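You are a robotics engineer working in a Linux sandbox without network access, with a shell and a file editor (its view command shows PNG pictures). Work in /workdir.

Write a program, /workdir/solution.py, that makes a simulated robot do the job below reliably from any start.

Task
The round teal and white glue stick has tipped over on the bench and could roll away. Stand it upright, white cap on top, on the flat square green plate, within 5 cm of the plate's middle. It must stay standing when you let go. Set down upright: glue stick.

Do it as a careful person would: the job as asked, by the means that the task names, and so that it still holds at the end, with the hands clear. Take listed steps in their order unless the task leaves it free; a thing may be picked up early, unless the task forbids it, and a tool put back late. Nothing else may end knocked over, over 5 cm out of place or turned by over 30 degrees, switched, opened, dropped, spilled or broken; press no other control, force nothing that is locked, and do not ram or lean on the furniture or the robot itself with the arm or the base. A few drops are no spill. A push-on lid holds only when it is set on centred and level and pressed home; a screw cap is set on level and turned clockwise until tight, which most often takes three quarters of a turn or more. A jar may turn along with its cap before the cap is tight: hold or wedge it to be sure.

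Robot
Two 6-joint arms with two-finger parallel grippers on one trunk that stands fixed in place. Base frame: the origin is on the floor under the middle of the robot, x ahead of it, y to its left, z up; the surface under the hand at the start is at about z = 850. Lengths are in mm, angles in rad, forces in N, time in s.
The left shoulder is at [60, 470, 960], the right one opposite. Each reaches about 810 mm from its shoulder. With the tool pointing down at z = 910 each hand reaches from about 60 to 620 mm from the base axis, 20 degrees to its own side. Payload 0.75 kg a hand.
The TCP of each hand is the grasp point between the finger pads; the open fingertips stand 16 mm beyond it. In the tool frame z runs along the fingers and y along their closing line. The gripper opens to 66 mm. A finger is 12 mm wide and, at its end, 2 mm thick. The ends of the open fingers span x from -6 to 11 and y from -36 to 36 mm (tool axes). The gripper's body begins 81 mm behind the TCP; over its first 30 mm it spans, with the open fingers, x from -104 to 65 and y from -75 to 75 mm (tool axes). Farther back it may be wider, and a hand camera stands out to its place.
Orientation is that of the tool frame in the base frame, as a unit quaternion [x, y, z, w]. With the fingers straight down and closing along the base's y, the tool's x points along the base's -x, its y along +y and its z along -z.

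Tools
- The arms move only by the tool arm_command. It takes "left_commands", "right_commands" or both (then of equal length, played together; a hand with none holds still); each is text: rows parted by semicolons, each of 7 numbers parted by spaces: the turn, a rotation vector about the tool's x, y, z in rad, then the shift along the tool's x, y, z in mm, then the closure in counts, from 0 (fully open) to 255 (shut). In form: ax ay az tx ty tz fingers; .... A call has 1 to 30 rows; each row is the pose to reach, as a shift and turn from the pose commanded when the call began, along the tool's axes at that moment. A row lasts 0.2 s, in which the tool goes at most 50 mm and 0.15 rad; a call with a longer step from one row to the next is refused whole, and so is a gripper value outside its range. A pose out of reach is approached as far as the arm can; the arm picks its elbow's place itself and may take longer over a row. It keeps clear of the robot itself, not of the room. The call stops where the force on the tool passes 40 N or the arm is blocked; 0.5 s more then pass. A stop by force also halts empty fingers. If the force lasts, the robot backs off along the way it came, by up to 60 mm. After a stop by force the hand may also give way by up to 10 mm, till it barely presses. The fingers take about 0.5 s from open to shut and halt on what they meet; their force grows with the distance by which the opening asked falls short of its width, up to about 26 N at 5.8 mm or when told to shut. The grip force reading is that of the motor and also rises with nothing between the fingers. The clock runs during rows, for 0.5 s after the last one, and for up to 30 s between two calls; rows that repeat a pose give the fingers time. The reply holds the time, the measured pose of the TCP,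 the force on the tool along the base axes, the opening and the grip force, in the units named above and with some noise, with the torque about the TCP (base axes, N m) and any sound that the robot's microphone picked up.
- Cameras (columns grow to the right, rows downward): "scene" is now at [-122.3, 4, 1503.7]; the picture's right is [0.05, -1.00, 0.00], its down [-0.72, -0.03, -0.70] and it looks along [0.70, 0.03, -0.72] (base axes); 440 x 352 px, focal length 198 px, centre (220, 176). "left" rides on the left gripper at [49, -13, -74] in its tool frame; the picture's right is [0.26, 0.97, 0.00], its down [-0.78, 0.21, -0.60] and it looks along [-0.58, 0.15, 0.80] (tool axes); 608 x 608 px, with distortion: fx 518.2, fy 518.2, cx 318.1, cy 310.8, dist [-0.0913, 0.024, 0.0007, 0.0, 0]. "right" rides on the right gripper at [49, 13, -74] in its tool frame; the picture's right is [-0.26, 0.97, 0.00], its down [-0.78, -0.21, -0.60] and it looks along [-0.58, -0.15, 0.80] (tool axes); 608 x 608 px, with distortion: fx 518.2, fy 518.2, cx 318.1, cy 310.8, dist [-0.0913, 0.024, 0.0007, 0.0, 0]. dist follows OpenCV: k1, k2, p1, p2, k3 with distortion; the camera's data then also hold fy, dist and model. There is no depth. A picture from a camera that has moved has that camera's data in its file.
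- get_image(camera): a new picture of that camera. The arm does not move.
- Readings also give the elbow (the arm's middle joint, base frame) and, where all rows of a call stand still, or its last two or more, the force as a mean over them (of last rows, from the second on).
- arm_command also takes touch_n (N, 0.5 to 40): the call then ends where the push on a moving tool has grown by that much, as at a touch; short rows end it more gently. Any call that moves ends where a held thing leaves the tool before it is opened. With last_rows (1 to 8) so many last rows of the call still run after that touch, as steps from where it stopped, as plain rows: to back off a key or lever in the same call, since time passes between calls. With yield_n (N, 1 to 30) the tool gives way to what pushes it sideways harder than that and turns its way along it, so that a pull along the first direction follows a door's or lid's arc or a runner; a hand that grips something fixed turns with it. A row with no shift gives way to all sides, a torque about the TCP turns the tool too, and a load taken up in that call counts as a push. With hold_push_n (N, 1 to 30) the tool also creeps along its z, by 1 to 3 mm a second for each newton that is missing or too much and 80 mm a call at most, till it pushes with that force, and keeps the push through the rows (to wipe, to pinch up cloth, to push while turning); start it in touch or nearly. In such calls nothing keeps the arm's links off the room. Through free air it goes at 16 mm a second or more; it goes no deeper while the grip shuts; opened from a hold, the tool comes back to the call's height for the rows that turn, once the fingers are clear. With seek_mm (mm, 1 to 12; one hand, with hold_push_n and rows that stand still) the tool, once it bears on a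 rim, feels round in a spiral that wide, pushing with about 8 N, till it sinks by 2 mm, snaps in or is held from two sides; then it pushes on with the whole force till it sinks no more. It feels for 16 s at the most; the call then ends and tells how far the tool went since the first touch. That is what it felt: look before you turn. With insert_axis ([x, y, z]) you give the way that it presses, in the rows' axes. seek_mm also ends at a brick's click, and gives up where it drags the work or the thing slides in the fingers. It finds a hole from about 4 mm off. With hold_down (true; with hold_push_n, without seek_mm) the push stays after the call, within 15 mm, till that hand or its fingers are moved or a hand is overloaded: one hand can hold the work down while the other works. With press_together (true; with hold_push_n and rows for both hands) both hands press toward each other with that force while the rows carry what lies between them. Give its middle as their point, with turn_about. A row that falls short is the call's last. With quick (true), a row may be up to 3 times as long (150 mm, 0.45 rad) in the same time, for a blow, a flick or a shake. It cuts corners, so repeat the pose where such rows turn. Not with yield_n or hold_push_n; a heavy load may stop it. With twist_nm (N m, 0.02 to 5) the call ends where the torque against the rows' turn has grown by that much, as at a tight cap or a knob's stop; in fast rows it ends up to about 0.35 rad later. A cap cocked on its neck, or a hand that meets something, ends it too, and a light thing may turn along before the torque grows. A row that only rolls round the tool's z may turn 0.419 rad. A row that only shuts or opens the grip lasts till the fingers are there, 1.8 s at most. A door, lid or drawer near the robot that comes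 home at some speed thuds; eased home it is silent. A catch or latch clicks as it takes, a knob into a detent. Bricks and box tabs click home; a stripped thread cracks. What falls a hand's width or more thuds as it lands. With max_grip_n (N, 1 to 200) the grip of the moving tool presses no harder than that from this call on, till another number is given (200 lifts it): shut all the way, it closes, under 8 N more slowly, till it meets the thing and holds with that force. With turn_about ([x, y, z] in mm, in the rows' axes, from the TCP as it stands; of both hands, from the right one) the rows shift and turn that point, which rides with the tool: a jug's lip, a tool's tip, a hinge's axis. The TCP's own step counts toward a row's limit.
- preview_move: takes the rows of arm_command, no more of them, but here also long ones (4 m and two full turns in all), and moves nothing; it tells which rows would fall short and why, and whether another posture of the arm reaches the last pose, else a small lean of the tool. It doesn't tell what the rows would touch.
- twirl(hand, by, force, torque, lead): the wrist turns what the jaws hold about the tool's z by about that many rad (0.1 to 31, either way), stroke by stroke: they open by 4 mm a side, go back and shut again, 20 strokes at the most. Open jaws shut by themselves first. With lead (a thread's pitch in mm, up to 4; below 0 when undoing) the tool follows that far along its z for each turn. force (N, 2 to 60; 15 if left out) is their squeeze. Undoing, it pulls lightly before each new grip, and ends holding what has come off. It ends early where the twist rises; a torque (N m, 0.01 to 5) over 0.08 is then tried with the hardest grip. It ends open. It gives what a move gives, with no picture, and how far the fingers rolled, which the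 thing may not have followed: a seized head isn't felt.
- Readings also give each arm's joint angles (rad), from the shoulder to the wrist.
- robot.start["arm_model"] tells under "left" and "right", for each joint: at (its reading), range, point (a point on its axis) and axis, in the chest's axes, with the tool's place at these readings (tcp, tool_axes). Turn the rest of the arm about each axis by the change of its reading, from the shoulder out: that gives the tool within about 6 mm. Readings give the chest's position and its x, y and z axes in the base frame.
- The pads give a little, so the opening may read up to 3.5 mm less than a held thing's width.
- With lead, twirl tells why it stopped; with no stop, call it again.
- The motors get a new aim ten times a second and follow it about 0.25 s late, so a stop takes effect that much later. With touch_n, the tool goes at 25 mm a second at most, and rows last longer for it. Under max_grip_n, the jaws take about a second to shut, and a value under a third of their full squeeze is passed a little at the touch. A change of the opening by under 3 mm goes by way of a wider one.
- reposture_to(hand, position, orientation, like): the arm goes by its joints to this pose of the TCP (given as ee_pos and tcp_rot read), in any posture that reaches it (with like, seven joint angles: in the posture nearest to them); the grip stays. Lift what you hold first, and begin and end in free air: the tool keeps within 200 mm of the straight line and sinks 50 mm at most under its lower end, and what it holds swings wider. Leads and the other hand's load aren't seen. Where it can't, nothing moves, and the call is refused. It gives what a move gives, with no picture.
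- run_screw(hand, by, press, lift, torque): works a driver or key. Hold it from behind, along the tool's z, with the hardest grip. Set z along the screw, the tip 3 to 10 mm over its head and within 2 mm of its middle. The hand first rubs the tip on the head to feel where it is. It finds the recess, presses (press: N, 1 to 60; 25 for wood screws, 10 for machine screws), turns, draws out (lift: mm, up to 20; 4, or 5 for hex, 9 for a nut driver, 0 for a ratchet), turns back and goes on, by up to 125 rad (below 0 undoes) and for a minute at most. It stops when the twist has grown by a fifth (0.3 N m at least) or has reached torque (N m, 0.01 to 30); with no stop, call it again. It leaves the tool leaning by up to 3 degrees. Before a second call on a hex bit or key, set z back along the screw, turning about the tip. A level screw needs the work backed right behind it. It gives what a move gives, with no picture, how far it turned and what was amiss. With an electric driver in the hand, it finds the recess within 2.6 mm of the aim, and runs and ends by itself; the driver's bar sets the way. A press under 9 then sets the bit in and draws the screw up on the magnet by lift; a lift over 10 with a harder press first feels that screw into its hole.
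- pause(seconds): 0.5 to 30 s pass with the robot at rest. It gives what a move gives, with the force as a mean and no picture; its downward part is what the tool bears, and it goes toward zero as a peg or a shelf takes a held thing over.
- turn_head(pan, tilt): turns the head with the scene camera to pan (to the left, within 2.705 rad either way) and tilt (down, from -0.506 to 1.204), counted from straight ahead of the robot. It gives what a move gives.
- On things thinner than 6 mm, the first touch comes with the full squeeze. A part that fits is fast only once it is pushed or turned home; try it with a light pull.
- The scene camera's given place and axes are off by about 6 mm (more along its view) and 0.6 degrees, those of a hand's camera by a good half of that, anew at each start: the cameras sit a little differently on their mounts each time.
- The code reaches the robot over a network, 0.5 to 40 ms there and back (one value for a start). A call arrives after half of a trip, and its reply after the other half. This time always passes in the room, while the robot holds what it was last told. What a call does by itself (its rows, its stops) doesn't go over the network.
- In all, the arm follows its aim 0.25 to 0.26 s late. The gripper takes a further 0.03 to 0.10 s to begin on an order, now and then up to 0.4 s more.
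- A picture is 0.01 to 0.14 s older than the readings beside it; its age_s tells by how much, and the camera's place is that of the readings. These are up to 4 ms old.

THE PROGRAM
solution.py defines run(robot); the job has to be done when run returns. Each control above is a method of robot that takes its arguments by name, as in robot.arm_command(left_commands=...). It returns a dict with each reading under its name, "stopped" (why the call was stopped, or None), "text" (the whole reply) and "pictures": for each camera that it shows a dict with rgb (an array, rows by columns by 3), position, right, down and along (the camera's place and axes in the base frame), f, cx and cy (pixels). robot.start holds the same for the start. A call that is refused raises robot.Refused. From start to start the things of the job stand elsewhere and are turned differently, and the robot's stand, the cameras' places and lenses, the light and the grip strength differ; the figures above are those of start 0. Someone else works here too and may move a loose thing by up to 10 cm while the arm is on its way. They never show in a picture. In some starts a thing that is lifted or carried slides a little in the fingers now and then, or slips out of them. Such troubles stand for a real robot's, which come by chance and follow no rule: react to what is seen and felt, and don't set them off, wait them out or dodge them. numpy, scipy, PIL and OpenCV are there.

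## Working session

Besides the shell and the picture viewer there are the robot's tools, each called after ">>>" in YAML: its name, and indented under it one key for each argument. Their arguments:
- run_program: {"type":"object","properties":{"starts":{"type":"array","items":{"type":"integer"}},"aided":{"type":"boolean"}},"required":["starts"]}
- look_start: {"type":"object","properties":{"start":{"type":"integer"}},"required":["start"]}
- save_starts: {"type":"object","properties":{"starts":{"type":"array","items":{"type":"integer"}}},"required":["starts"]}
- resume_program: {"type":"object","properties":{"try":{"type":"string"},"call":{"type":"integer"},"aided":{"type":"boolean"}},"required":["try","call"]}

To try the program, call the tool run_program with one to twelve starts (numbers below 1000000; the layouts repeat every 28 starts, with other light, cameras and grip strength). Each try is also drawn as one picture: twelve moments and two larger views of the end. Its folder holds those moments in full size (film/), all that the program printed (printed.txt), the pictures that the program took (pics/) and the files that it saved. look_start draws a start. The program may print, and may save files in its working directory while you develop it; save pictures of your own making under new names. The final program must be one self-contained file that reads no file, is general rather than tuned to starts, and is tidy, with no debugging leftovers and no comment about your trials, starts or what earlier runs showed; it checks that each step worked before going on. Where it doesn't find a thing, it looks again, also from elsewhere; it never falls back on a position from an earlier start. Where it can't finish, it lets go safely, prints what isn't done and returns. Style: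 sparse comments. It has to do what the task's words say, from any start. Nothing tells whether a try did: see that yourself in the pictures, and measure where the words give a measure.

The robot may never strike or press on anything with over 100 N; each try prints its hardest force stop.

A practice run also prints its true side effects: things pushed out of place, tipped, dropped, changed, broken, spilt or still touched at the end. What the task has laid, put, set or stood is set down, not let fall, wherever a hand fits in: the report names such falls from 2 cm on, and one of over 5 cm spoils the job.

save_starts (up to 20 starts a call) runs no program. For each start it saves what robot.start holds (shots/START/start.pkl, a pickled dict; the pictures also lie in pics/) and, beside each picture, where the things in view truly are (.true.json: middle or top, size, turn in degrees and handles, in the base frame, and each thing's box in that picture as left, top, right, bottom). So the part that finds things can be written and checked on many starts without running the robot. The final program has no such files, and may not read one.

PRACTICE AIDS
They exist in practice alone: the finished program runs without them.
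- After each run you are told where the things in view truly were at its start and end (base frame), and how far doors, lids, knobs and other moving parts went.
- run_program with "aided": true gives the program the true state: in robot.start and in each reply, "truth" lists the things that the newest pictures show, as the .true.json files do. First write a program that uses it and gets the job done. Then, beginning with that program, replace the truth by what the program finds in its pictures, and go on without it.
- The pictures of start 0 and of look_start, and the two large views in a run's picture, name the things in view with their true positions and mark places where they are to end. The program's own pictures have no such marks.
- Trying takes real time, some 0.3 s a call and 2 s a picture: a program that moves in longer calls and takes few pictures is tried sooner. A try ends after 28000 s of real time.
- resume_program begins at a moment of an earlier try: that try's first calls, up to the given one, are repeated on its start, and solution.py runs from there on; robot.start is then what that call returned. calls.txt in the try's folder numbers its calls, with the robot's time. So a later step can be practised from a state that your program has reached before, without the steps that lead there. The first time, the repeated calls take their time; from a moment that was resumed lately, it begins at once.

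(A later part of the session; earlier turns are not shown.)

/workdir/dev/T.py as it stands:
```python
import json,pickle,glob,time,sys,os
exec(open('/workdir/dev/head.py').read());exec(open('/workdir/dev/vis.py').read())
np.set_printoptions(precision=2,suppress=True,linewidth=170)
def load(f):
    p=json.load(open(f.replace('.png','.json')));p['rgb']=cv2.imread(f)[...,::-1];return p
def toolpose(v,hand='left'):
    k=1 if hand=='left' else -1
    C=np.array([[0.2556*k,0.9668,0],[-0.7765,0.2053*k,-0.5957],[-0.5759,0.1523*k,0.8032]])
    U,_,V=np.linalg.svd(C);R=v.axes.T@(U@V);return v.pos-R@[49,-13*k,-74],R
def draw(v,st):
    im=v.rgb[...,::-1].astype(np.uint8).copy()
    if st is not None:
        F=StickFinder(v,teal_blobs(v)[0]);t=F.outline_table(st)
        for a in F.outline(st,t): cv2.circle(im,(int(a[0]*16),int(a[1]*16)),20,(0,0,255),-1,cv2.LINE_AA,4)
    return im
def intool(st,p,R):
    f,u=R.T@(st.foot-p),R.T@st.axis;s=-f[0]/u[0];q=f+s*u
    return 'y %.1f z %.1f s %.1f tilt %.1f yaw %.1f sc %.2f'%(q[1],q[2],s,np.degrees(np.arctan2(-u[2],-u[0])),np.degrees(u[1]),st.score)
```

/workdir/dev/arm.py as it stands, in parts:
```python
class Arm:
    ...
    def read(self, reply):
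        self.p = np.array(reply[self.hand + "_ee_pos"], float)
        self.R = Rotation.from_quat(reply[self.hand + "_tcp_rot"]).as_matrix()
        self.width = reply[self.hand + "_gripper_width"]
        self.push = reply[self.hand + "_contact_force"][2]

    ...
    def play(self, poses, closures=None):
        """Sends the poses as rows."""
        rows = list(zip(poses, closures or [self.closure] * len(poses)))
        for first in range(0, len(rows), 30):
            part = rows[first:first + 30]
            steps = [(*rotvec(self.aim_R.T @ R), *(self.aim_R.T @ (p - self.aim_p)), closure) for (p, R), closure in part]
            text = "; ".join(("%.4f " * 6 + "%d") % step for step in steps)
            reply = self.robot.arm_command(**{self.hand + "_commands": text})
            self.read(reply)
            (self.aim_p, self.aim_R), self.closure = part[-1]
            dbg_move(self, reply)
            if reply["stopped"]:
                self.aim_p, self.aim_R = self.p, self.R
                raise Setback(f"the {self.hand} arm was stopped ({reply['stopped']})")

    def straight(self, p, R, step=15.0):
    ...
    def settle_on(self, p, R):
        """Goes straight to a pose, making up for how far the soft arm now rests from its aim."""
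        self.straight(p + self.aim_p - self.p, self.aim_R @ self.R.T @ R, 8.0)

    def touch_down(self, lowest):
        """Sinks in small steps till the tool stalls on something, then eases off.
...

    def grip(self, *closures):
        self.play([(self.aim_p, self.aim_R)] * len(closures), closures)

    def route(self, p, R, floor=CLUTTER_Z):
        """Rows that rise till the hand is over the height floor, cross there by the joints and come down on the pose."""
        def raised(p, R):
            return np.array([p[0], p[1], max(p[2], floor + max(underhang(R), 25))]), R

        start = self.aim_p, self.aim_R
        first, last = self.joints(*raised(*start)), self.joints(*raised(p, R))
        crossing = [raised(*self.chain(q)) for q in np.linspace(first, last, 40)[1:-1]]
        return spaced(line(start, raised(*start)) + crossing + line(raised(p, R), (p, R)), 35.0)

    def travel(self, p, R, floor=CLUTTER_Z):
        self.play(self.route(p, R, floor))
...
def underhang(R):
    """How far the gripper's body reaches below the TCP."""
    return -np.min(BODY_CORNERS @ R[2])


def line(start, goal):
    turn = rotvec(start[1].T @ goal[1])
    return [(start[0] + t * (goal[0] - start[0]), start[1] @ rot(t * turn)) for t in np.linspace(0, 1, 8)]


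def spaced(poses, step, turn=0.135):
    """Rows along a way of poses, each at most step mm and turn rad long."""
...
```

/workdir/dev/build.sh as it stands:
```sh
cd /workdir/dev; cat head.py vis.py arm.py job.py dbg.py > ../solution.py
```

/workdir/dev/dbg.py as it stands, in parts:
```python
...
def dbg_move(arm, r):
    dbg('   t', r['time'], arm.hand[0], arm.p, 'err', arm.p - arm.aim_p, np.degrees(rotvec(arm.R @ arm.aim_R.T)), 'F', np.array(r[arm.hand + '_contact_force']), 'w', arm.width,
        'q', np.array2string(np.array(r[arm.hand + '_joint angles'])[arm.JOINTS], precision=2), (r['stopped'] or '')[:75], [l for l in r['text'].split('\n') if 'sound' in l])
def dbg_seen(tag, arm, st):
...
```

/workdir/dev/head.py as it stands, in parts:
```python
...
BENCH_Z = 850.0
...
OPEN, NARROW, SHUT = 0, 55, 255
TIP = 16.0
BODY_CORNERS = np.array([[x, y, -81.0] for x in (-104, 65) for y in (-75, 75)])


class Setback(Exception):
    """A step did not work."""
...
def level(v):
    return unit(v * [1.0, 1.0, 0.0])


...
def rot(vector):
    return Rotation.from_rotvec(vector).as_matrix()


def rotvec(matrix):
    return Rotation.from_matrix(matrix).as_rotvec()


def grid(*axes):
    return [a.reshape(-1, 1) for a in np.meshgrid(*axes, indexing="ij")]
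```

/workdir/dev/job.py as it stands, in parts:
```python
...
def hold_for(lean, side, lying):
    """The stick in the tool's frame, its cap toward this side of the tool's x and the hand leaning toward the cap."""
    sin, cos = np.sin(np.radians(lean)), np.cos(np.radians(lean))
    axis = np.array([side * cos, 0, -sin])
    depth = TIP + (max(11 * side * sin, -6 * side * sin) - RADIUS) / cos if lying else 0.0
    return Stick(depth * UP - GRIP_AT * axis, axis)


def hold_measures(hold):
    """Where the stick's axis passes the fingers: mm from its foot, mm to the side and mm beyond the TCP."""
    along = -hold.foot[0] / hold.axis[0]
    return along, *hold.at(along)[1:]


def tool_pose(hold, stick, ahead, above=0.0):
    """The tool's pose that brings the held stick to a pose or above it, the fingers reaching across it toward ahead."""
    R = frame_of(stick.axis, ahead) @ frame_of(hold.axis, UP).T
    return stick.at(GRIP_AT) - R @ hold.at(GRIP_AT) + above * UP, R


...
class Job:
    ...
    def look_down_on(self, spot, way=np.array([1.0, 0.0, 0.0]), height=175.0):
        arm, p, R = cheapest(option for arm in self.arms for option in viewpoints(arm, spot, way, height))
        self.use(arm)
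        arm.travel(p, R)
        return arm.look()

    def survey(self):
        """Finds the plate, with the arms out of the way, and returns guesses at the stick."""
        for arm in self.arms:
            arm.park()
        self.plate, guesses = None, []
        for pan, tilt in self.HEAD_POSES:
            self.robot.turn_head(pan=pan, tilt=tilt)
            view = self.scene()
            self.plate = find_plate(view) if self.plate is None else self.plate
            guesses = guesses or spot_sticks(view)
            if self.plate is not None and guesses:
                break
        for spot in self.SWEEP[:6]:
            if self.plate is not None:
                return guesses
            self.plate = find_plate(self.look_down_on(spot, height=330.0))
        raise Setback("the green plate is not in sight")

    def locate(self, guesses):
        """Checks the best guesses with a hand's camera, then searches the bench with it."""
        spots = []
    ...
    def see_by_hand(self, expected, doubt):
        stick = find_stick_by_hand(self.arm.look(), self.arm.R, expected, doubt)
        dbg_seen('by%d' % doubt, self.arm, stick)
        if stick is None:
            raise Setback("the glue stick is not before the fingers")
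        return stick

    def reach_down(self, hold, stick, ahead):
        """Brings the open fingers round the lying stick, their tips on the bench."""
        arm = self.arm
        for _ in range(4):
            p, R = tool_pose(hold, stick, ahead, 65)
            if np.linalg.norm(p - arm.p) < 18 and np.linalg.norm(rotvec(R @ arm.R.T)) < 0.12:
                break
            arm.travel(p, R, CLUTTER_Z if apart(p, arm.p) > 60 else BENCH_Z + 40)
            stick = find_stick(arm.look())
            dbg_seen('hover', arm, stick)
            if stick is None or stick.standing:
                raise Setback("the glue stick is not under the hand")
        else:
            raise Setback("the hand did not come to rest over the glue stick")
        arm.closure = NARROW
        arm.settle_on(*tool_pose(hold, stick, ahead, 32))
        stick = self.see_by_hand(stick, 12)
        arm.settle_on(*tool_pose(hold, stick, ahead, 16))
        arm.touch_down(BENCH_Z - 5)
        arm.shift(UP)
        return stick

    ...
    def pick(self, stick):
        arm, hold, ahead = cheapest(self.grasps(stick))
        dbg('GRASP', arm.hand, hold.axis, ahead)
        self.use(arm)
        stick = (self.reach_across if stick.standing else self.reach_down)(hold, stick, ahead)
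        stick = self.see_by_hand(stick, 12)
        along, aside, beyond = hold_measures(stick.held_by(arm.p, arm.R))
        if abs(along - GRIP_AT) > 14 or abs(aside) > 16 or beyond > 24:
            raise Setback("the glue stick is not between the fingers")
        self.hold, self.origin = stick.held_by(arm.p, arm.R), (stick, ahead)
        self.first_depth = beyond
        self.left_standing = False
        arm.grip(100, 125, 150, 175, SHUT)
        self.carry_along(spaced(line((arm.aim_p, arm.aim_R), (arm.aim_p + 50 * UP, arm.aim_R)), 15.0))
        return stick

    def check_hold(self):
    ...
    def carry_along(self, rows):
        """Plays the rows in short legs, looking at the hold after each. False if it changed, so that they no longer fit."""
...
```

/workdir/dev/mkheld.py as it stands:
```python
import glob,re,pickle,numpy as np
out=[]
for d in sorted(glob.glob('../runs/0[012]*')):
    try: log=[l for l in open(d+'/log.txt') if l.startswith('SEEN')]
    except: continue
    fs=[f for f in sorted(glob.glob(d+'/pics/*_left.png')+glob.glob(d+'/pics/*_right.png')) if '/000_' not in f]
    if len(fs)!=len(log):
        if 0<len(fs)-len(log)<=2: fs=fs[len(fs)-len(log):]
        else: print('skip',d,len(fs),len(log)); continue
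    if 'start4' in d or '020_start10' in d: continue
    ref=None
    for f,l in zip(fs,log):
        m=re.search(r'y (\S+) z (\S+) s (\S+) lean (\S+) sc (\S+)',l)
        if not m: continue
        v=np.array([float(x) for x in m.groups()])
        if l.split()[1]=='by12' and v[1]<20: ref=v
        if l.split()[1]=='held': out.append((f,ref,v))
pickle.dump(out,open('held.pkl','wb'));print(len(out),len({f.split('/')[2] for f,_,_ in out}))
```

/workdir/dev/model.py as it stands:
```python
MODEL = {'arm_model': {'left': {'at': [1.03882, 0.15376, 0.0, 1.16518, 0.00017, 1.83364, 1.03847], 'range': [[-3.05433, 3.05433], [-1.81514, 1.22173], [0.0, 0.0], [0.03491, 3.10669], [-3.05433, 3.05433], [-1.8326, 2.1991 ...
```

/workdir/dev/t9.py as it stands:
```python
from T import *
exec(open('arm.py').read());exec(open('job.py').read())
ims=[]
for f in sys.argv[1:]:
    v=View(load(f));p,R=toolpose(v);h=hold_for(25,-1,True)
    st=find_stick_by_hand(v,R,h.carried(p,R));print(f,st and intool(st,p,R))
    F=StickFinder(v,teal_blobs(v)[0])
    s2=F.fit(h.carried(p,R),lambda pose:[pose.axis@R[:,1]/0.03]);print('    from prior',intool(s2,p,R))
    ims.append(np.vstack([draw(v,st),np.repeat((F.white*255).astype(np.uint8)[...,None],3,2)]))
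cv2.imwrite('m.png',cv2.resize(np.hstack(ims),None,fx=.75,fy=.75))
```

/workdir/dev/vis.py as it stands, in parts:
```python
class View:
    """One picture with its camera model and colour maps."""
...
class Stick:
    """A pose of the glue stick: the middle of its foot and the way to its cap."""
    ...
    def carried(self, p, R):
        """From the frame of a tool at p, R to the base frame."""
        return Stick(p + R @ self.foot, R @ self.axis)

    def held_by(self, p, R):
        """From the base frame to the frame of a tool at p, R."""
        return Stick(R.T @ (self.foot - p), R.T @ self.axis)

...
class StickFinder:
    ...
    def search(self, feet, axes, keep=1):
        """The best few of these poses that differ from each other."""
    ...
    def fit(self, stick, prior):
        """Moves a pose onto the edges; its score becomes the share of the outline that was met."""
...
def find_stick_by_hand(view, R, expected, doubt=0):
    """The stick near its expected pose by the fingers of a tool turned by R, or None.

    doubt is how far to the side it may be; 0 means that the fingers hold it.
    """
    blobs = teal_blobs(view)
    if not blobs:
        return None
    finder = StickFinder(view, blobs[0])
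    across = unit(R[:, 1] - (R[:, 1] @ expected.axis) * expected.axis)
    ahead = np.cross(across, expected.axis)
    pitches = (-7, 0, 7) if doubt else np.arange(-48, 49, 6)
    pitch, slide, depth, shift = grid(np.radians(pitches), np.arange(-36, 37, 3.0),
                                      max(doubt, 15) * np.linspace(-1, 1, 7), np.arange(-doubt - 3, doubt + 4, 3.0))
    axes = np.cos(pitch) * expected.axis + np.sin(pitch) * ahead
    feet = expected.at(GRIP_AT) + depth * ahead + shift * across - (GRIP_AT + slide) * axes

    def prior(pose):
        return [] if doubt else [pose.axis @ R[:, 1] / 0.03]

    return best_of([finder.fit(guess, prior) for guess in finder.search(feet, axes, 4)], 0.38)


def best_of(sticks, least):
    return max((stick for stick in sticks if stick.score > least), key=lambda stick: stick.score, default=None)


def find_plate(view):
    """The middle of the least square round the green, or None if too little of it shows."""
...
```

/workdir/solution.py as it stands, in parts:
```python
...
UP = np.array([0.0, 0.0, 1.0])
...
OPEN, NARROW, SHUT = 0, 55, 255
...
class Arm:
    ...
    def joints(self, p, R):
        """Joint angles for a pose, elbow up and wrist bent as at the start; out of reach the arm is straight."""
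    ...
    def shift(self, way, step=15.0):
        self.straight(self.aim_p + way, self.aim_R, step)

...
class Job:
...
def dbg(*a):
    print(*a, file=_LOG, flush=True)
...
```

```bash
cd /workdir/runs; ls | cut -c1-3 | uniq -c | tr '\n' ' '; echo; ls 008_start20; grep -c SEEN 008_start20/printed.txt; grep SEEN 008_start20/printed.txt | cut -c1-160; ls 008_start20/pics | grep left.png
```

```text
      1 003       1 004       2 005       8 006       5 007      12 008       3 009      12 010       1 011       1 012       1 013       1 014       3 015       1 016       1 017       1 018       1 019       8 020       1 021       1 022       1 023       1 024       1 025       1 026 
calls.txt
film
film.png
log.txt
pics
printed.txt
solution.py
0
000_left.png
007_left.png
010_left.png
012_left.png
021_left.png
024_left.png
027_left.png
030_left.png
033_left.png
046_left.png
050_left.png
```

```bash
cd /workdir/runs; cut -c1-140 008_start20/log.txt | grep -v "^   t" | head -20; cd ../dev; python -c "
import pickle,collections
d=pickle.load(open('held.pkl','rb'));print(collections.Counter(f.split('/')[2] for f,_,_ in d))"
```

```text
survey [ 446.8 -146.9  852. ] (array([545. , 280.1, 862.5]), array([-0.5,  0.9,  0. ]), np.float64(0.9123639149665831))
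SEEN hover [520.6 275.5 858.8] [-0.53  0.85  0.01] y 19.9 z 179.4 s -13.2 lean 24.4 sc 0.93 true [[524.0, 270.0, 863.0], [504.0, 301.0, 863.
SEEN hover [521.2 272.  859.2] [-0.52  0.85  0.03] y 5.7 z 73.1 s 30.7 lean 25.0 sc 0.96 true [[524.0, 270.0, 863.0], [504.0, 301.0, 863.0],
SEEN near [521.7 270.3 859.5] [-0.52  0.85  0.02] y 1.0 z 18.1 s 48.7 lean 24.7 sc 0.86 true [[524.0, 270.0, 863.0], [504.0, 301.0, 863.0], 
TOUCH 2 3.9 12.1/6.1 9.2/5.5 6.6/7.1 3.8/6.5 1.1/5.6 0.0/9.9 0.0/13.8
SEEN down [522.2 269.8 859.9] [-0.52  0.85  0.02] y 0.4 z 4.3 s 54.5 lean 24.8 sc 0.79 true [[524.0, 270.0, 863.0], [504.0, 301.0, 863.0], 9
SEEN shut [521.6 269.2 859.9] [-0.53  0.85  0.02] y -0.1 z 4.1 s 53.8 lean 24.9 sc 0.62 true [[524.0, 269.0, 862.0], [503.0, 300.0, 863.0], 
SEEN lift [516.3 271.5 885.8] [-0.53  0.85  0.05] y 0.0 z 4.6 s 53.6 lean 24.3 sc 0.65 true [[519.0, 271.0, 888.0], [498.0, 301.0, 889.0], 8
SEEN over [ 448.2 -143.2  948.1] [-0.   -0.02  1.  ] y 0.5 z 3.9 s 54.6 lean 24.1 sc 0.81 true [[443.0, -145.0, 946.0], [444.0, -145.0, 982.
plate [ 446.8 -146.9  852. ] None
SEEN low [ 446.8 -147.2  920.2] [-0.01 -0.01  1.  ] y -0.0 z 3.9 s 54.8 lean 24.2 sc 0.77 true [[441.0, -149.0, 917.0], [442.0, -148.0, 953.
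TOUCH 4 9.2 17.9/4.7 13.5/5.2 11.8/4.4 10.4/3.9 6.6/5.2 5.8/3.9 0.8/4.9 0.0/6.4 0.1/4.9 0.1/6.7 0.0/8.0
SEEN touch [ 446.6 -148.1  902.1] [-0.02 -0.01  1.  ] y 0.1 z 3.8 s 54.8 lean 24.5 sc 0.80 true [[441.0, -149.0, 898.0], [441.0, -149.0, 935
foot [ 447.6 -147.6  855.6] target [ 446.8 -146.9  852. ]
SEEN back [ 447.7 -149.2  904.6] [-0.03 -0.01  1.  ] y 0.1 z 83.3 s 22.1 lean 27.1 sc 0.96 true [[441.0, -149.0, 898.0], [441.0, -149.0, 935
end [ 446.3 -147.   852. ] (array([1037.4, -158.1,  862.5]), array([0.7, 0.7, 0. ]), np.float64(0.7114952138488491))
Counter({'020_start6': 24, '014_start101': 13, '020_start0': 13, '020_start2': 13, '011_start101': 12, '019_start101': 12, '020_start8': 11, '018_start101': 9, '020_start12': 9, '020_start14': 9, '016_start101': 6, '015_start13': 5, '015_start14': 5, '015_start20': 5, '009_start25': 3, '009_start26': 3, '009_start27': 3, '010_start102': 3, '010_start103': 3, '010_start104': 3, '010_start105': 3, '010_start106': 3, '010_start107': 3, '010_start108': 3, '010_start109': 3, '010_start110': 3, '010_start111': 3, '010_start112': 3, '012_start101': 3, '010_start101': 1})
```

```bash
cd /workdir/dev; sed -i "s/if l.split()\[1\]=='by12' and v\[1\]<20/if l.split()[1] in ('by12','down') and v[1]<20/; s/if l.split()\[1\]=='held'/if l.split()[1] in ('held','shut','lift','over')/" mkheld.py; python mkheld.py
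python - <<'E'
v=open('vis.py').read()
old='''    return best_of([finder.fit(guess, prior) for guess in finder.search(feet, axes, 4)], 0.38)
'''
new='''    fits = [finder.fit(guess, prior) for guess in [expected] + finder.search(feet, axes, 4)]
    fits[0].score += 0.04
    return best_of(fits, 0.38)
'''
assert old in v
open('vis.py','w').write(v.replace(old,new))
E
cat > t10.py <<'E'
import os;os.environ['OMP_NUM_THREADS']='1'
from T import *
src=open('vis.py').read()
tag=sys.argv[1]
for a,b in zip(sys.argv[2::2],sys.argv[3::2]):
    assert a in src; src=src.replace(a,b)
exec(src)
exec(open('arm.py').read());exec(open('job.py').read())
def mk(y,z,s,lean):
    ax=np.array([-np.cos(np.radians(lean)),0,-np.sin(np.radians(lean))]);return Stick(np.array([0,y,z])-s*ax,ax)
def meas(st,p,R):
    if st is None: return [np.nan]*5
    h=st.held_by(p,R);s,y,z=hold_measures(h);return [y,z,s,np.degrees(np.arctan2(-h.axis[2],-h.axis[0])),st.score]
def one(item):
    f,ref,old=item
    if ref is None: ref=np.array([-2,9,50,25,1.])
    v=View(load(f));p,R=toolpose(v,'left' if 'left' in f else 'right')
    a=meas(find_stick_by_hand(v,R,mk(*ref[:4]).carried(p,R)),p,R)
    b=meas(find_stick_by_hand(v,R,mk(*(ref[:4]+[0,-10,4,9])).carried(p,R)),p,R)
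    return f,ref,np.array(a),np.array(b)
import multiprocessing as mp
D=pickle.load(open('held.pkl','rb'))
t=time.time()
with mp.Pool(2) as P: R=P.map(one,D)
pickle.dump(R,open(f'held_{tag}.pkl','wb'))
A=np.array([r[2] for r in R]);B=np.array([r[3] for r in R]);F=np.array([r[1] for r in R])
print(tag,len(R),'t %.0f'%(time.time()-t),'none',np.isnan(A[:,0]).sum(),np.isnan(B[:,0]).sum(),'score pct',np.nanpercentile(A[:,4],[0,5,25,50]),'disagree',(abs(A-B)[:,1]>3).sum())
for f,ref,a,b in R:
    if (abs(a[1]-ref[1])>4 and '_start101' not in f) or not abs(a[1]-b[1])<3: print(f[8:],ref[1:4],a[1:],b[1:])
E
python t10.py base
```

```text
272 56
base 272 t 140 none 1 1 score pct [0.39 0.52 0.71 0.79] disagree 2
006_start8/pics/023_left.png [10.7 50.5 24.3] [19.47 50.04 24.65  0.91] [19.47 50.04 24.68  0.91]
007_start5/pics/028_left.png [ 3.9 49.8 25.8] [13.28 40.92 32.63  0.4 ] [nan nan nan nan]
007_start5/pics/030_left.png [ 3.9 49.8 25.8] [23.01 46.65 22.52  0.39] [19.88 47.6  19.05  0.39]
007_start5/pics/033_left.png [ 3.9 49.8 25.8] [nan nan nan nan] [-3.43 49.57 54.88  0.38]
008_start21/pics/029_left.png [11.2 45.4 25.4] [ 9.45 46.57 23.46  0.49] [ 6.22 46.97 26.8   0.48]
008_start22/pics/032_left.png [ 3.6 52.4 25.3] [ 8.19 55.6  24.74  0.84] [ 8.18 55.61 24.74  0.86]
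009_start25/pics/027_left.png [14.9 48.8 27.8] [ 9.5  53.36 23.37  0.44] [ 9.51 53.36 23.32  0.45]
009_start25/pics/030_left.png [14.9 48.8 27.8] [ 9.37 53.43 23.12  0.78] [ 9.36 53.42 23.13  0.74]
009_start25/pics/033_left.png [14.9 48.8 27.8] [ 9.36 53.46 23.08  0.75] [ 9.37 53.46 23.11  0.72]
010_start109/pics/029_left.png [12.8 50.1 24.9] [ 8.57 52.82 22.9   0.88] [ 8.58 52.82 22.93  0.83]
010_start109/pics/032_left.png [12.8 50.1 24.9] [ 8.6  52.82 22.98  0.85] [ 8.57 52.82 22.94  0.82]
020_start8/pics/098_left.png [ 5.8 51.7 24.9] [10.41 55.08 25.17  0.89] [10.39 55.09 25.17  0.89]
020_start8/pics/101_left.png [ 5.8 51.7 24.9] [10.41 55.11 25.14  0.84] [10.42 55.1  25.19  0.84]
020_start8/pics/103_left.png [ 5.8 51.7 24.9] [10.41 56.63 24.95  0.83] [10.4  56.63 24.99  0.82]
020_start8/pics/106_left.png [ 5.8 51.7 24.9] [10.41 56.62 25.04  0.84] [10.41 56.62 24.99  0.83]
```

```bash
cd /workdir/dev; python t9.py ../runs/007_start5/pics/{028,030}_left.png ../runs/008_start21/pics/029_left.png ../runs/009_start25/pics/027_left.png; python t10.py w45 " - 0.65) / 0.3" " - 0.45) / 0.3"; grep -E "SEEN|TOUCH" ../runs/007_start5/log.txt | cut -c1-170
```

```text
../runs/007_start5/pics/028_left.png y -1.6 z 1.4 s 50.3 tilt 25.3 yaw 3.0 sc 0.49
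    from prior y -1.6 z 1.4 s 50.3 tilt 25.3 yaw 3.0 sc 0.45
../runs/007_start5/pics/030_left.png y -2.1 z 1.9 s 50.2 tilt 23.4 yaw 2.0 sc 0.62
    from prior y -2.1 z 1.9 s 50.2 tilt 23.4 yaw 2.0 sc 0.58
../runs/008_start21/pics/029_left.png y 2.8 z 9.5 s 46.6 tilt 23.3 yaw -1.8 sc 0.47
    from prior y 2.1 z 7.0 s 46.9 tilt 25.9 yaw -2.5 sc 0.42
../runs/009_start25/pics/027_left.png y -0.6 z 9.5 s 53.4 tilt 23.3 yaw -1.1 sc 0.45
    from prior y -0.6 z 9.5 s 53.4 tilt 23.3 yaw -1.1 sc 0.41
w45 272 t 135 none 1 1 score pct [0.44 0.65 0.78 0.82] disagree 2
006_start8/pics/023_left.png [10.7 50.5 24.3] [19.48 50.03 24.67  0.91] [19.47 50.04 24.68  0.91]
007_start5/pics/028_left.png [ 3.9 49.8 25.8] [12.8  41.19 32.74  0.49] [12.76 41.22 32.73  0.49]
007_start5/pics/030_left.png [ 3.9 49.8 25.8] [23.03 46.96 20.22  0.44] [14.19 40.28 31.33  0.54]
007_start5/pics/033_left.png [ 3.9 49.8 25.8] [nan nan nan nan] [nan nan nan nan]
008_start22/pics/032_left.png [ 3.6 52.4 25.3] [ 8.17 55.6  24.69  0.85] [ 8.18 55.6  24.72  0.88]
009_start25/pics/027_left.png [14.9 48.8 27.8] [ 9.41 53.37 23.61  0.49] [ 9.42 53.36 23.6   0.49]
009_start25/pics/030_left.png [14.9 48.8 27.8] [ 9.36 53.43 23.14  0.78] [ 9.36 53.43 23.11  0.74]
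009_start25/pics/033_left.png [14.9 48.8 27.8] [ 9.36 53.45 23.06  0.75] [ 9.38 53.45 23.11  0.72]
010_start109/pics/029_left.png [12.8 50.1 24.9] [ 8.6  52.81 22.93  0.87] [ 8.59 52.81 22.9   0.83]
010_start109/pics/032_left.png [12.8 50.1 24.9] [ 8.59 52.82 22.93  0.87] [ 8.56 52.84 22.95  0.84]
010_start112/pics/030_left.png [11.6 51.  24.8] [ 7.33 51.72 18.8   0.79] [ 9.87 50.97 23.42  0.7 ]
020_start6/pics/028_left.png [ 5.6 50.1 24.9] [11.31 45.81 28.8   0.65] [ 4.75 51.05 24.46  0.85]
020_start8/pics/098_left.png [ 5.8 51.7 24.9] [10.4  55.09 25.16  0.89] [10.4  55.09 25.16  0.89]
020_start8/pics/101_left.png [ 5.8 51.7 24.9] [10.41 55.11 25.16  0.84] [10.41 55.11 25.16  0.84]
020_start8/pics/103_left.png [ 5.8 51.7 24.9] [10.42 56.63 25.01  0.83] [10.41 56.63 25.    0.83]
020_start8/pics/106_left.png [ 5.8 51.7 24.9] [10.42 56.61 25.03  0.84] [10.42 56.62 25.04  0.84]
SEEN hover [437.9 219.8 866.4] [-0.52  0.85 -0.02] y -32.0 z 183.3 s -12.3 lean 24.4 sc 0.95 true [[424.0, 220.0, 863.0], [404.0, 251.0, 863.0], 90]
SEEN hover [431.  221.1 864. ] [-0.52  0.86 -0.01] y 1.4 z 85.5 s 8.5 lean 26.6 sc 0.84 true [[424.0, 220.0, 863.0], [404.0, 251.0, 863.0], 90]
SEEN near [426.5 220.6 864.2] [-0.51  0.86 -0.01] y 7.7 z 23.9 s 41.8 lean 25.4 sc 0.73 true [[424.0, 220.0, 863.0], [404.0, 251.0, 863.0], 90]
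TOUCH 2 5.0 17.9/6.8 14.7/7.5 12.7/8.0 9.4/5.6 7.4/6.4 5.2/6.9 2.0/7.1 0.0/9.0 -0.1/13.2 0.0/16.1
SEEN down [425.4 220.3 864.3] [-0.51  0.86 -0.01] y 8.8 z 3.9 s 49.8 lean 25.8 sc 0.61 true [[424.0, 220.0, 863.0], [404.0, 251.0, 863.0], 90]
SEEN shut [433.6 226.7 865.2] [-0.57  0.82 -0.01] y -1.7 z 2.2 s 49.8 lean 25.3 sc 0.46 true [[432.0, 227.0, 862.0], [410.0, 256.0, 863.0], 90]
SEEN lift [428.4 229.4 894.3] [-0.55  0.83 -0.  ] y -1.8 z 3.1 s 49.4 lean 23.5 sc 0.58 true [[427.0, 231.0, 892.0], [405.0, 260.0, 892.0], 88]
SEEN over [ 377.1 -225.9  965.7] [0. 0. 1.] y -1.9 z 2.0 s 50.6 lean 23.4 sc 0.80 true [[393.0, -219.0, 965.0], [396.0, -219.0, 1001.0], 3]
SEEN low [ 377.4 -227.1  920.9] [-0.  0.  1.] y -2.0 z 1.8 s 50.8 lean 23.4 sc 0.79 true [[395.0, -220.0, 921.0], [397.0, -220.0, 957.0], 3]
TOUCH 5 9.4 23.3/5.6 20.2/4.4 18.3/4.5 12.6/6.5 10.9/6.1 6.9/3.2 5.7/5.5 3.1/5.8 1.0/4.7 0.3/6.0 -0.1/4.2 -0.1/8.8 0.0/8.7
SEEN touch [ 376.6 -228.2  897.9] [-0.02 -0.01  1.  ] y -2.1 z 2.3 s 50.3 lean 23.2 sc 0.79 true [[395.0, -221.0, 899.0], [396.0, -221.0, 935.0], 2]
SEEN back [ 367.  -229.4  889.5] [-0.03 -0.05  1.  ] y -10.2 z 76.0 s 26.6 lean 24.1 sc 0.92 true [[394.0, -221.0, 898.0], [394.0, -222.0, 935.0], 0]
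```

View /workdir/dev/m.png

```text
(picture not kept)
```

```bash
cd /workdir/runs; sed -e 's/ q \[.*\] / /' 008_start21/log.txt | cut -c1-190 | sed -n '12,36p'; cat 008_start21/printed.txt | head; grep -c . 008_start21/calls.txt
```

```text
   t 16.4 l [421.  275.7 880.7] err [ 2.1 -2.2  7. ] [-0.4 -0.4 -0. ] F [ 1.7 -0.8  6.2] w 56.2  []
   t 17.1 l [420.8 275.9 878.3] err [ 1.9 -2.   7.1] [-0.4 -0.4 -0. ] F [ 3.4 -0.5  7. ] w 56.2  []
   t 17.8 l [420.5 275.8 876. ] err [ 1.6 -2.1  7.3] [-0.5 -0.6 -0. ] F [ 2.6 -0.6  6.8] w 56.2  []
   t 18.5 l [420.5 275.7 872.8] err [ 1.6 -2.2  6.6] [-0.6 -0.5  0.1] F [ 4.2 -0.4  6.5] w 56.2  []
   t 19.3 l [420.6 275.5 872. ] err [ 1.7 -2.4  8.3] [-0.6 -0.5 -0.3] F [-0.1  1.5 10.4] w 56.2  []
   t 20.0 l [421.  275.4 871.9] err [ 2.1 -2.5 10.7] [-0.6 -0.7 -0.4] F [-3.   3.3 15.6] w 56.1  []
TOUCH 2 4.1 12.0/6.4 8.8/6.2 6.4/7.0 4.1/6.8 0.9/6.5 0.1/10.4 0.0/15.6
   t 20.7 l [420.9 275.7 871.8] err [ 2.  -2.2  6.5] [-0.6 -0.6 -0.2] F [-1.8  2.6  8.9] w 56.1  []
SEEN down [425.9 274.4 861.8] [-0.61  0.79 -0.04] y -3.2 z 11.2 s 45.4 lean 25.4 sc 0.87 true [[424.0, 270.0, 863.0], [404.0, 301.0, 863.0], 90]
   t 21.9 l [420.7 275.9 871.8] err [ 1.8 -2.   5.5] [-0.7 -0.4  0.3] F [-0.1  1.2  4.9] w 56.3  []
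   t 23.4 l [419.9 275.6 871.4] err [ 1.  -2.3  5.1] [-0.7 -0.3  0. ] F [-3.6  0.7  2.8] w 23.7  []
SEEN shut [420.1 270.7 862.4] [-0.57  0.82 -0.04] y 2.9 z 10.1 s 45.8 lean 25.2 sc 0.76 true [[418.0, 267.0, 863.0], [400.0, 298.0, 863.0], 90]
   t 25.2 l [413.8 278.6 904.7] err [ -5.1   0.7 -11.6] [ 0.4  2.  -0.1] F [ -0.6  -1.3 -10.9] w 23.7  []
SEEN lift [413.8 273.7 895.1] [-0.58  0.81 -0.03] y 2.8 z 10.6 s 45.9 lean 23.3 sc 0.48 true [[414.0, 272.0, 895.0], [390.0, 309.0, 894.0], 89]
   t 31.8 l [ 321.7 -145.   970. ] err [ 2.2 -0.1  7.8] [-0.6 -0.2  0.5] F [ 0.4 -4.   4.7] w 23.7  []
SEEN over [ 328.4 -148.3  965.9] [0.01 0.01 1.  ] y 2.6 z 7.7 s 47.5 lean 22.9 sc 0.61 true [[315.0, -160.0, 968.0], [312.0, -160.0, 1006.0], 5]
plate [ 328.2 -150.1  852. ] [ 328.5 -149.6  852. ]
   t 34.2 l [ 320.7 -147.4  924.5] err [ 1.5 -0.7  7.8] [-0.4 -0.4  0.3] F [ 0.8 -4.1  4.3] w 23.6  []
SEEN low [ 327.9 -150.6  920.8] [-0.  0.  1.] y 3.0 z 7.8 s 47.1 lean 23.0 sc 0.68 true [[313.0, -163.0, 923.0], [310.0, -164.0, 961.0], 5]
   t 35.5 l [ 320.7 -147.6  921.8] err [ 1.5 -0.9  7.6] [-0.4 -0.5  0.1] F [ 0.  -1.6  4.2] w 23.6  []
   t 36.2 l [ 320.5 -147.6  919.3] err [ 1.3 -0.9  7.6] [-0.5 -0.4  0.2] F [-0.8 -1.2  3.9] w 23.6  []
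   t 37.0 l [ 320.4 -148.   916.5] err [ 1.2 -1.3  7.3] [-0.4 -0.5  0.1] F [-0.1 -1.3  4.7] w 23.6  []
   t 37.7 l [ 320.1 -148.1  913.2] err [ 0.9 -1.4  6.5] [-0.4 -0.5  0.1] F [-0.3  0.   5.2] w 23.6  []
   t 38.4 l [ 320.  -147.8  911.8] err [ 0.8 -1.1  7.6] [-0.5 -0.4  0. ] F [ 1.4 -1.6  4.7] w 23.6  []
   t 39.1 l [ 319.6 -148.   908.2] err [ 0.4 -1.3  6.5] [-0.4 -0.4 -0.1] F [ 1.3 -0.5  4.7] w 23.6  []
51
```

```bash
cd /workdir/dev; awk '$2>37 && $2<43' ../runs/020_start10/calls.txt; awk '$2>19 && $2<26' ../runs/008_start21/calls.txt; cat > exp9.py <<'E'

class _R(_Spy):
    @property
    def start(s):
        d = dict(MODEL); d.update(s._r.start); return d
    def arm_command(s, **k):
        r = s._r.arm_command(**k); dbg(r['stopped'], [l for l in r['text'].split('\n') if not l.startswith(('left_', 'right_', 'chest', 'head', 'time'))], [k for k in r if not k.startswith(('left_', 'right_'))]); return r
def run(robot):
    J = Job(_R(robot)); arm = J.arm; arm.closure = SHUT
    dbg(arm.joints(arm.p, arm.R))
    for k in range(4):
        arm.shift(25 * UP, 6.0)
    arm.shift(-100 * UP)
E
sh build.sh; cat model.py exp9.py >> ../solution.py
```

```text
35 37.5 s arm_command
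36 37.5 s get_image
37 39.3 s arm_command
38 39.3 s get_image
39 40.9 s arm_command
40 40.9 s get_image
41 42.1 s arm_command
42 42.1 s get_image
43 42.6 s get_image
17 19.3 s arm_command
18 20.0 s arm_command
19 20.7 s arm_command
20 20.8 s get_image
21 21.9 s arm_command
22 23.4 s arm_command
23 23.4 s get_image
24 25.2 s arm_command
25 25.2 s get_image
```

>>> resume_program:
  try: "020_start10"
  call: 37

```text
start 10: the program ran to its end; ended at 46 s after 5 calls; force stops 0; side effects: glue is still touched; picture: runs/027_start10/film.png
truly, at the start (base frame, mm): glue stick middle [474.0, 220.0, 863.0], turned 33.0 degrees; smooth build plate middle [448.0, -139.0, 851.0], turned 2.0 degrees; funnel middle [327.0, 138.0, 912.0], turned -89.0 degrees; glue stick cap middle [454.0, 251.0, 863.0], turned 33.0 degrees; cured resin cover middle [580.0, 120.0, 858.0], turned -101.0 degrees; resin bracket middle [595.0, 290.0, 870.0], turned -114.0 degrees
truly, at the end (base frame, mm): glue stick middle [490.0, 222.0, 924.0], turned -1.0 degrees; smooth build plate middle [448.0, -139.0, 851.0], turned 2.0 degrees; glue stick cap middle [525.0, 219.0, 933.0], turned -1.0 degrees; resin bracket middle [595.0, 290.0, 870.0], turned -114.0 degrees; cured resin cover middle [580.0, 120.0, 858.0], turned -101.0 degrees; funnel middle [327.0, 138.0, 912.0], turned -89.0 degrees; steel drip tray middle [635.0, 380.0, 860.0], turned -90.0 degrees; resin knob middle [675.0, 380.0, 871.0], turned -78.0 degrees; sanding block middle [720.0, 100.0, 865.0], turned -90.0 degrees; resin gear middle [595.0, 470.0, 867.0], turned -90.0 degrees; top drawer unit drawer middle [437.0, 180.0, 650.0], slid to 0.0 (shut 0.0, open 375.0); clean build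 platform middle [845.0, 320.0, 895.0], turned -90.0 degrees; used build platform middle [845.0, 70.0, 895.0], turned -90.0 degrees; printed rook middle [845.0, 70.0, 963.0], turned -90.0 degrees; second drawer unit drawer middle [437.0, 180.0, 538.0], slid to 0.0 (shut 0.0, open 375.0); microfibre cloth middle [652.0, -532.0, 853.0], its own corners [[532.0, -409.0, 853.0], [527.0, -643.0, 854.0], [764.0, -650.0, 853.0], [769.0, -416.0, 853.0]], 100% lying open
truly, parts that move: top drawer unit drawer slides from 0 (shut) to 375 (open) mm: 0 at the start, 0 to 0 on the way, 0 at the end; second drawer unit drawer slides from 0 (shut) to 375 (open) mm: 0 at the start, 0 to 0 on the way, 0 at the end
```

```bash
cd /workdir/runs; cut -c1-520 027_start10/log.txt
```

```text
[0.5 0.8 0.5 0.  2.1 0.5]
None ['left hand out of reach, approached as far as the arm can: row 5 (row 5: joint 5 at its end (1 is at the shoulder); short by 7.0 mm and 0.0 rad)', "left joints allow a turn about the tool's z of: [3.491, -2.443]"] ['stopped', 'text', 'time', 'left hand out of reach, approached as far as the arm can', "left joints allow a turn about the tool's z of", 'chest position', 'chest axes', 'head pan, tilt', 'pictures']
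   t 40.9 l [ 494.4  221.8 1030.9] err [-1.2  0.4 -5.5] [-0.1 -0.1 -0.3] F [-11.9   7.3  -3.1] w 23.2 q [0.52 0.88 0.28 0.01 2.2  0.51]  []
None ['left hand out of reach, approached as far as the arm can: row 2 (row 2: joint 5 at its end (1 is at the shoulder); short by 6.0 mm and 0.0 rad)', "left joints allow a turn about the tool's z of: [3.491, -2.443]"] ['stopped', 'text', 'time', 'left hand out of reach, approached as far as the arm can', "left joints allow a turn about the tool's z of", 'chest position', 'chest axes', 'head pan, tilt', 'pictures']
   t 41.8 l [ 493.5  222.4 1032.2] err [ -2.1   1.  -29.2] [-0.   0.  -0.3] F [-5.6  3.3 -1.8] w 23.2 q [0.52 0.88 0.28 0.01 2.21 0.51]  []
None ['left hand out of reach, approached as far as the arm can: row 2 (row 2: joint 5 at its end (1 is at the shoulder); short by 6.0 mm and 0.0 rad)', "left joints allow a turn about the tool's z of: [3.491, -2.443]"] ['stopped', 'text', 'time', 'left hand out of reach, approached as far as the arm can', "left joints allow a turn about the tool's z of", 'chest position', 'chest axes', 'head pan, tilt', 'pictures']
   t 42.7 l [ 492.9  221.9 1030.2] err [ -2.7   0.5 -56.2] [ 0.2  0.4 -0.7] F [ 9.2 -5.5  2.2] w 23.2 q [0.52 0.88 0.28 0.01 2.21 0.5 ]  []
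None ['left hand out of reach, approached as far as the arm can: row 2 (row 2: joint 5 at its end (1 is at the shoulder); short by 6.0 mm and 0.0 rad)', "left joints allow a turn about the tool's z of: [3.491, -2.443]"] ['stopped', 'text', 'time', 'left hand out of reach, approached as far as the arm can', "left joints allow a turn about the tool's z of", 'chest position', 'chest axes', 'head pan, tilt', 'pictures']
   t 43.6 l [ 491.8  222.  1028. ] err [ -3.8   0.6 -83.4] [ 0.5  1.  -0.7] F [-2.   1.2 -5.3] w 23.2 q [0.52 0.88 0.29 0.01 2.21 0.5 ]  []
None ["left joints allow a turn about the tool's z of: [3.491, -2.443]"] ['stopped', 'text', 'time', "left joints allow a turn about the tool's z of", 'chest position', 'chest axes', 'head pan, tilt', 'pictures']
   t 45.5 l [490.8 222.9 928.5] err [ -4.8   1.5 -82.9] [ 0.4  0.6 -0.6] F [ 21.1 -12.9   2.2] w 23.2 q [0.52 0.73 0.91 0.01 1.74 0.51]  []
```

```bash
cd /workdir/dev; python - <<'E'
def sub(fn, pairs):
    s=open(fn).read()
    for a,b in pairs:
        assert s.count(a)==1,(fn,a); s=s.replace(a,b)
    open(fn,'w').write(s)
sub('vis.py',[('''    pitch, slide, depth, shift = grid(np.radians(pitches), np.arange(-36, 37, 3.0),
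                                      max(doubt, 15) * np.linspace(-1, 1, 7), np.arange(-doubt - 3, doubt + 4, 3.0))
''','''    aside = max(doubt + 3, 9)
    pitch, slide, depth, shift = grid(np.radians(pitches), np.arange(-36, 37, 3.0),
                                      max(doubt, 15) * np.linspace(-1, 1, 7), np.arange(-aside, aside + 1, 3.0))
''')])
sub('arm.py',[('''            if reply["stopped"]:
                self.aim_p, self.aim_R = self.p, self.R
                raise Setback(f"the {self.hand} arm was stopped ({reply['stopped']})")
''','''            if reply["stopped"] or "short by" in reply["text"] or self.misses(self.aim_p, self.aim_R, 60, 0.25):
                self.aim_p, self.aim_R = self.p, self.R
                raise Setback(f"the {self.hand} arm fell short ({reply['stopped'] or 'out of reach'})")

    def misses(self, p, R, distance, angle):
        return np.linalg.norm(p - self.p) > distance or np.linalg.norm(rotvec(R @ self.R.T)) > angle
'''),
('''    def grip(self, *closures):''','''    def take_up_slack(self):
        """Raises the aim till the tool just leaves a surface. Until then the sticking joints drag it along instead."""
        height = self.p[2]
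        self.shift(10 * UP, 3.0)
        for _ in range(25):
            if self.p[2] > height + 0.5:
                return
            self.shift(1.5 * UP)
        raise Setback("the hand does not rise")

    def grip(self, *closures):'''),
('''        def raised(p, R):
            return np.array([p[0], p[1], max(p[2], floor + max(underhang(R), 25))]), R
''','''        def raised(p, R):
            p = np.array([p[0], p[1], max(p[2], floor + max(underhang(R), 25))])
            for _ in range(15):
                q = self.joints(p, R)
                if q[2] > self.crook + 0.3 and q[4] < self.limits[4, 1] - 0.06:
                    break
                p -= 8 * level(p - self.shoulder)
            return p, R
''')])
sub('job.py',[('''            if np.linalg.norm(p - arm.p) < 18 and np.linalg.norm(rotvec(R @ arm.R.T)) < 0.12:
''','''            if not arm.misses(p, R, 18, 0.12):
'''),
('''        arm.settle_on(*tool_pose(hold, stick, ahead, 16))
        arm.touch_down(BENCH_Z - 5)
        arm.shift(UP)
''','''        p, R = tool_pose(hold, stick, ahead, 16)
        arm.settle_on(p + SLACK_DRAG * level(p - arm.shoulder), R)
        arm.touch_down(BENCH_Z - 5)
        arm.take_up_slack()
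'''),
('''        self.hold, self.origin = stick.held_by(arm.p, arm.R), (stick, ahead)
''','''        self.hold, self.origin = stick.held_by(arm.p - aside * -arm.R[:, 1], arm.R), (stick, ahead)
'''.replace("- aside * -arm","+ aside * arm")),
('''        self.carry_along(spaced(line((arm.aim_p, arm.aim_R), (arm.aim_p + 50 * UP, arm.aim_R)), 15.0))
        return stick
''','''        arm.shift(30 * UP, 3.0)
        self.check_hold()
        return stick
'''),
('''        for spot in self.SWEEP[:6]:
            if self.plate is not None:
                return guesses
            self.plate = find_plate(self.look_down_on(spot, height=330.0))
        raise Setback("the green plate is not in sight")
''','''        for spot in self.SWEEP[:6]:
            if self.plate is None:
                with suppress(OutOfReach):
                    self.plate = find_plate(self.look_down_on(spot, height=330.0))
        if self.plate is None:
            raise Setback("the green plate is not in sight")
        return guesses
''')])
sub('head.py',[('TIP = 16.0\n','TIP = 16.0\nSLACK_DRAG = 6.0\n')])
a=open('arm.py').read()
E
sed -i "s/if 'sound' in l/if 'heard' in l or 'short by' in l/" dbg.py
cat > exp8.py <<'E'

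class _R(_Spy):
    @property
    def start(s):
        d = dict(MODEL); d.update(s._r.start); return d
def run(robot):
    J = Job(_R(robot)); arm = J.arm; arm.closure = NARROW
    arm.aim_p = arm.p - [0.5, -2.5, 4.9]; arm.aim_R = rot(-np.radians([-0.8, -0.3, 0.3])) @ arm.R
    J.hold = hold_for(25, -1, True)
    for k in range(4):
        arm.take_up_slack()
        J.see_by_hand(J.hold.carried(arm.p, arm.R), 12)
        arm.grip(100, 125, 150, 175, SHUT); J.check_hold()
        arm.shift(30 * UP, STEP); J.check_hold()
        break
STEP = 15
E
sh build.sh; cat model.py exp8.py >> ../solution.py
```

```text
(no output)
```

>>> resume_program:
  try: "020_start4"
  call: 69

```text
start 4: the program ran to its end; ended at 82 s after 13 calls; force stops 0; side effects: glue is still touched; picture: runs/028_start4/film.png
truly, at the start (base frame, mm): glue stick middle [474.0, 270.0, 863.0], turned 33.0 degrees; smooth build plate middle [442.0, -91.0, 851.0], turned 94.0 degrees; funnel middle [327.0, 188.0, 912.0], turned -89.0 degrees; glue stick cap middle [454.0, 301.0, 863.0], turned 33.0 degrees; cured resin cover middle [580.0, 170.0, 858.0], turned -101.0 degrees; resin bracket middle [595.0, 340.0, 870.0], turned -114.0 degrees
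truly, at the end (base frame, mm): glue stick middle [483.0, 267.0, 890.0], turned 34.0 degrees; smooth build plate middle [442.0, -91.0, 851.0], turned 94.0 degrees; glue stick cap middle [463.0, 297.0, 890.0], turned 34.0 degrees; resin bracket middle [595.0, 340.0, 870.0], turned -114.0 degrees; cured resin cover middle [580.0, 170.0, 858.0], turned -101.0 degrees; funnel middle [327.0, 188.0, 912.0], turned -89.0 degrees; steel drip tray middle [635.0, 430.0, 860.0], turned -90.0 degrees; top drawer unit drawer middle [437.0, 230.0, 650.0], slid to 0.0 (shut 0.0, open 375.0); resin gear middle [595.0, 520.0, 867.0], turned -90.0 degrees; sanding block middle [720.0, 150.0, 865.0], turned -90.0 degrees; second drawer unit drawer middle [437.0, 230.0, 538.0], slid to 0.0 (shut 0.0, open 375.0); clean build platform middle [845.0, 370.0, 895.0], turned -90.0 degrees; used build platform middle [845.0, 120.0, 895.0], turned -90.0 degrees; microfibre cloth middle [652.0, -482.0, 853.0], its own corners [[532.0, -359.0, 853.0], [527.0, -593.0, 854.0], [764.0, -600.0, 853.0], [769.0, -366.0, 853.0]], 100% lying open; printed rook middle [845.0, 120.0, 963.0], turned -90.0 degrees; sponge middle [720.0, -70.0, 866.0]
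truly, parts that move: top drawer unit drawer slides from 0 (shut) to 375 (open) mm: 0 at the start, 0 to 0 on the way, 0 at the end; second drawer unit drawer slides from 0 (shut) to 375 (open) mm: 0 at the start, 0 to 0 on the way, 0 at the end
```

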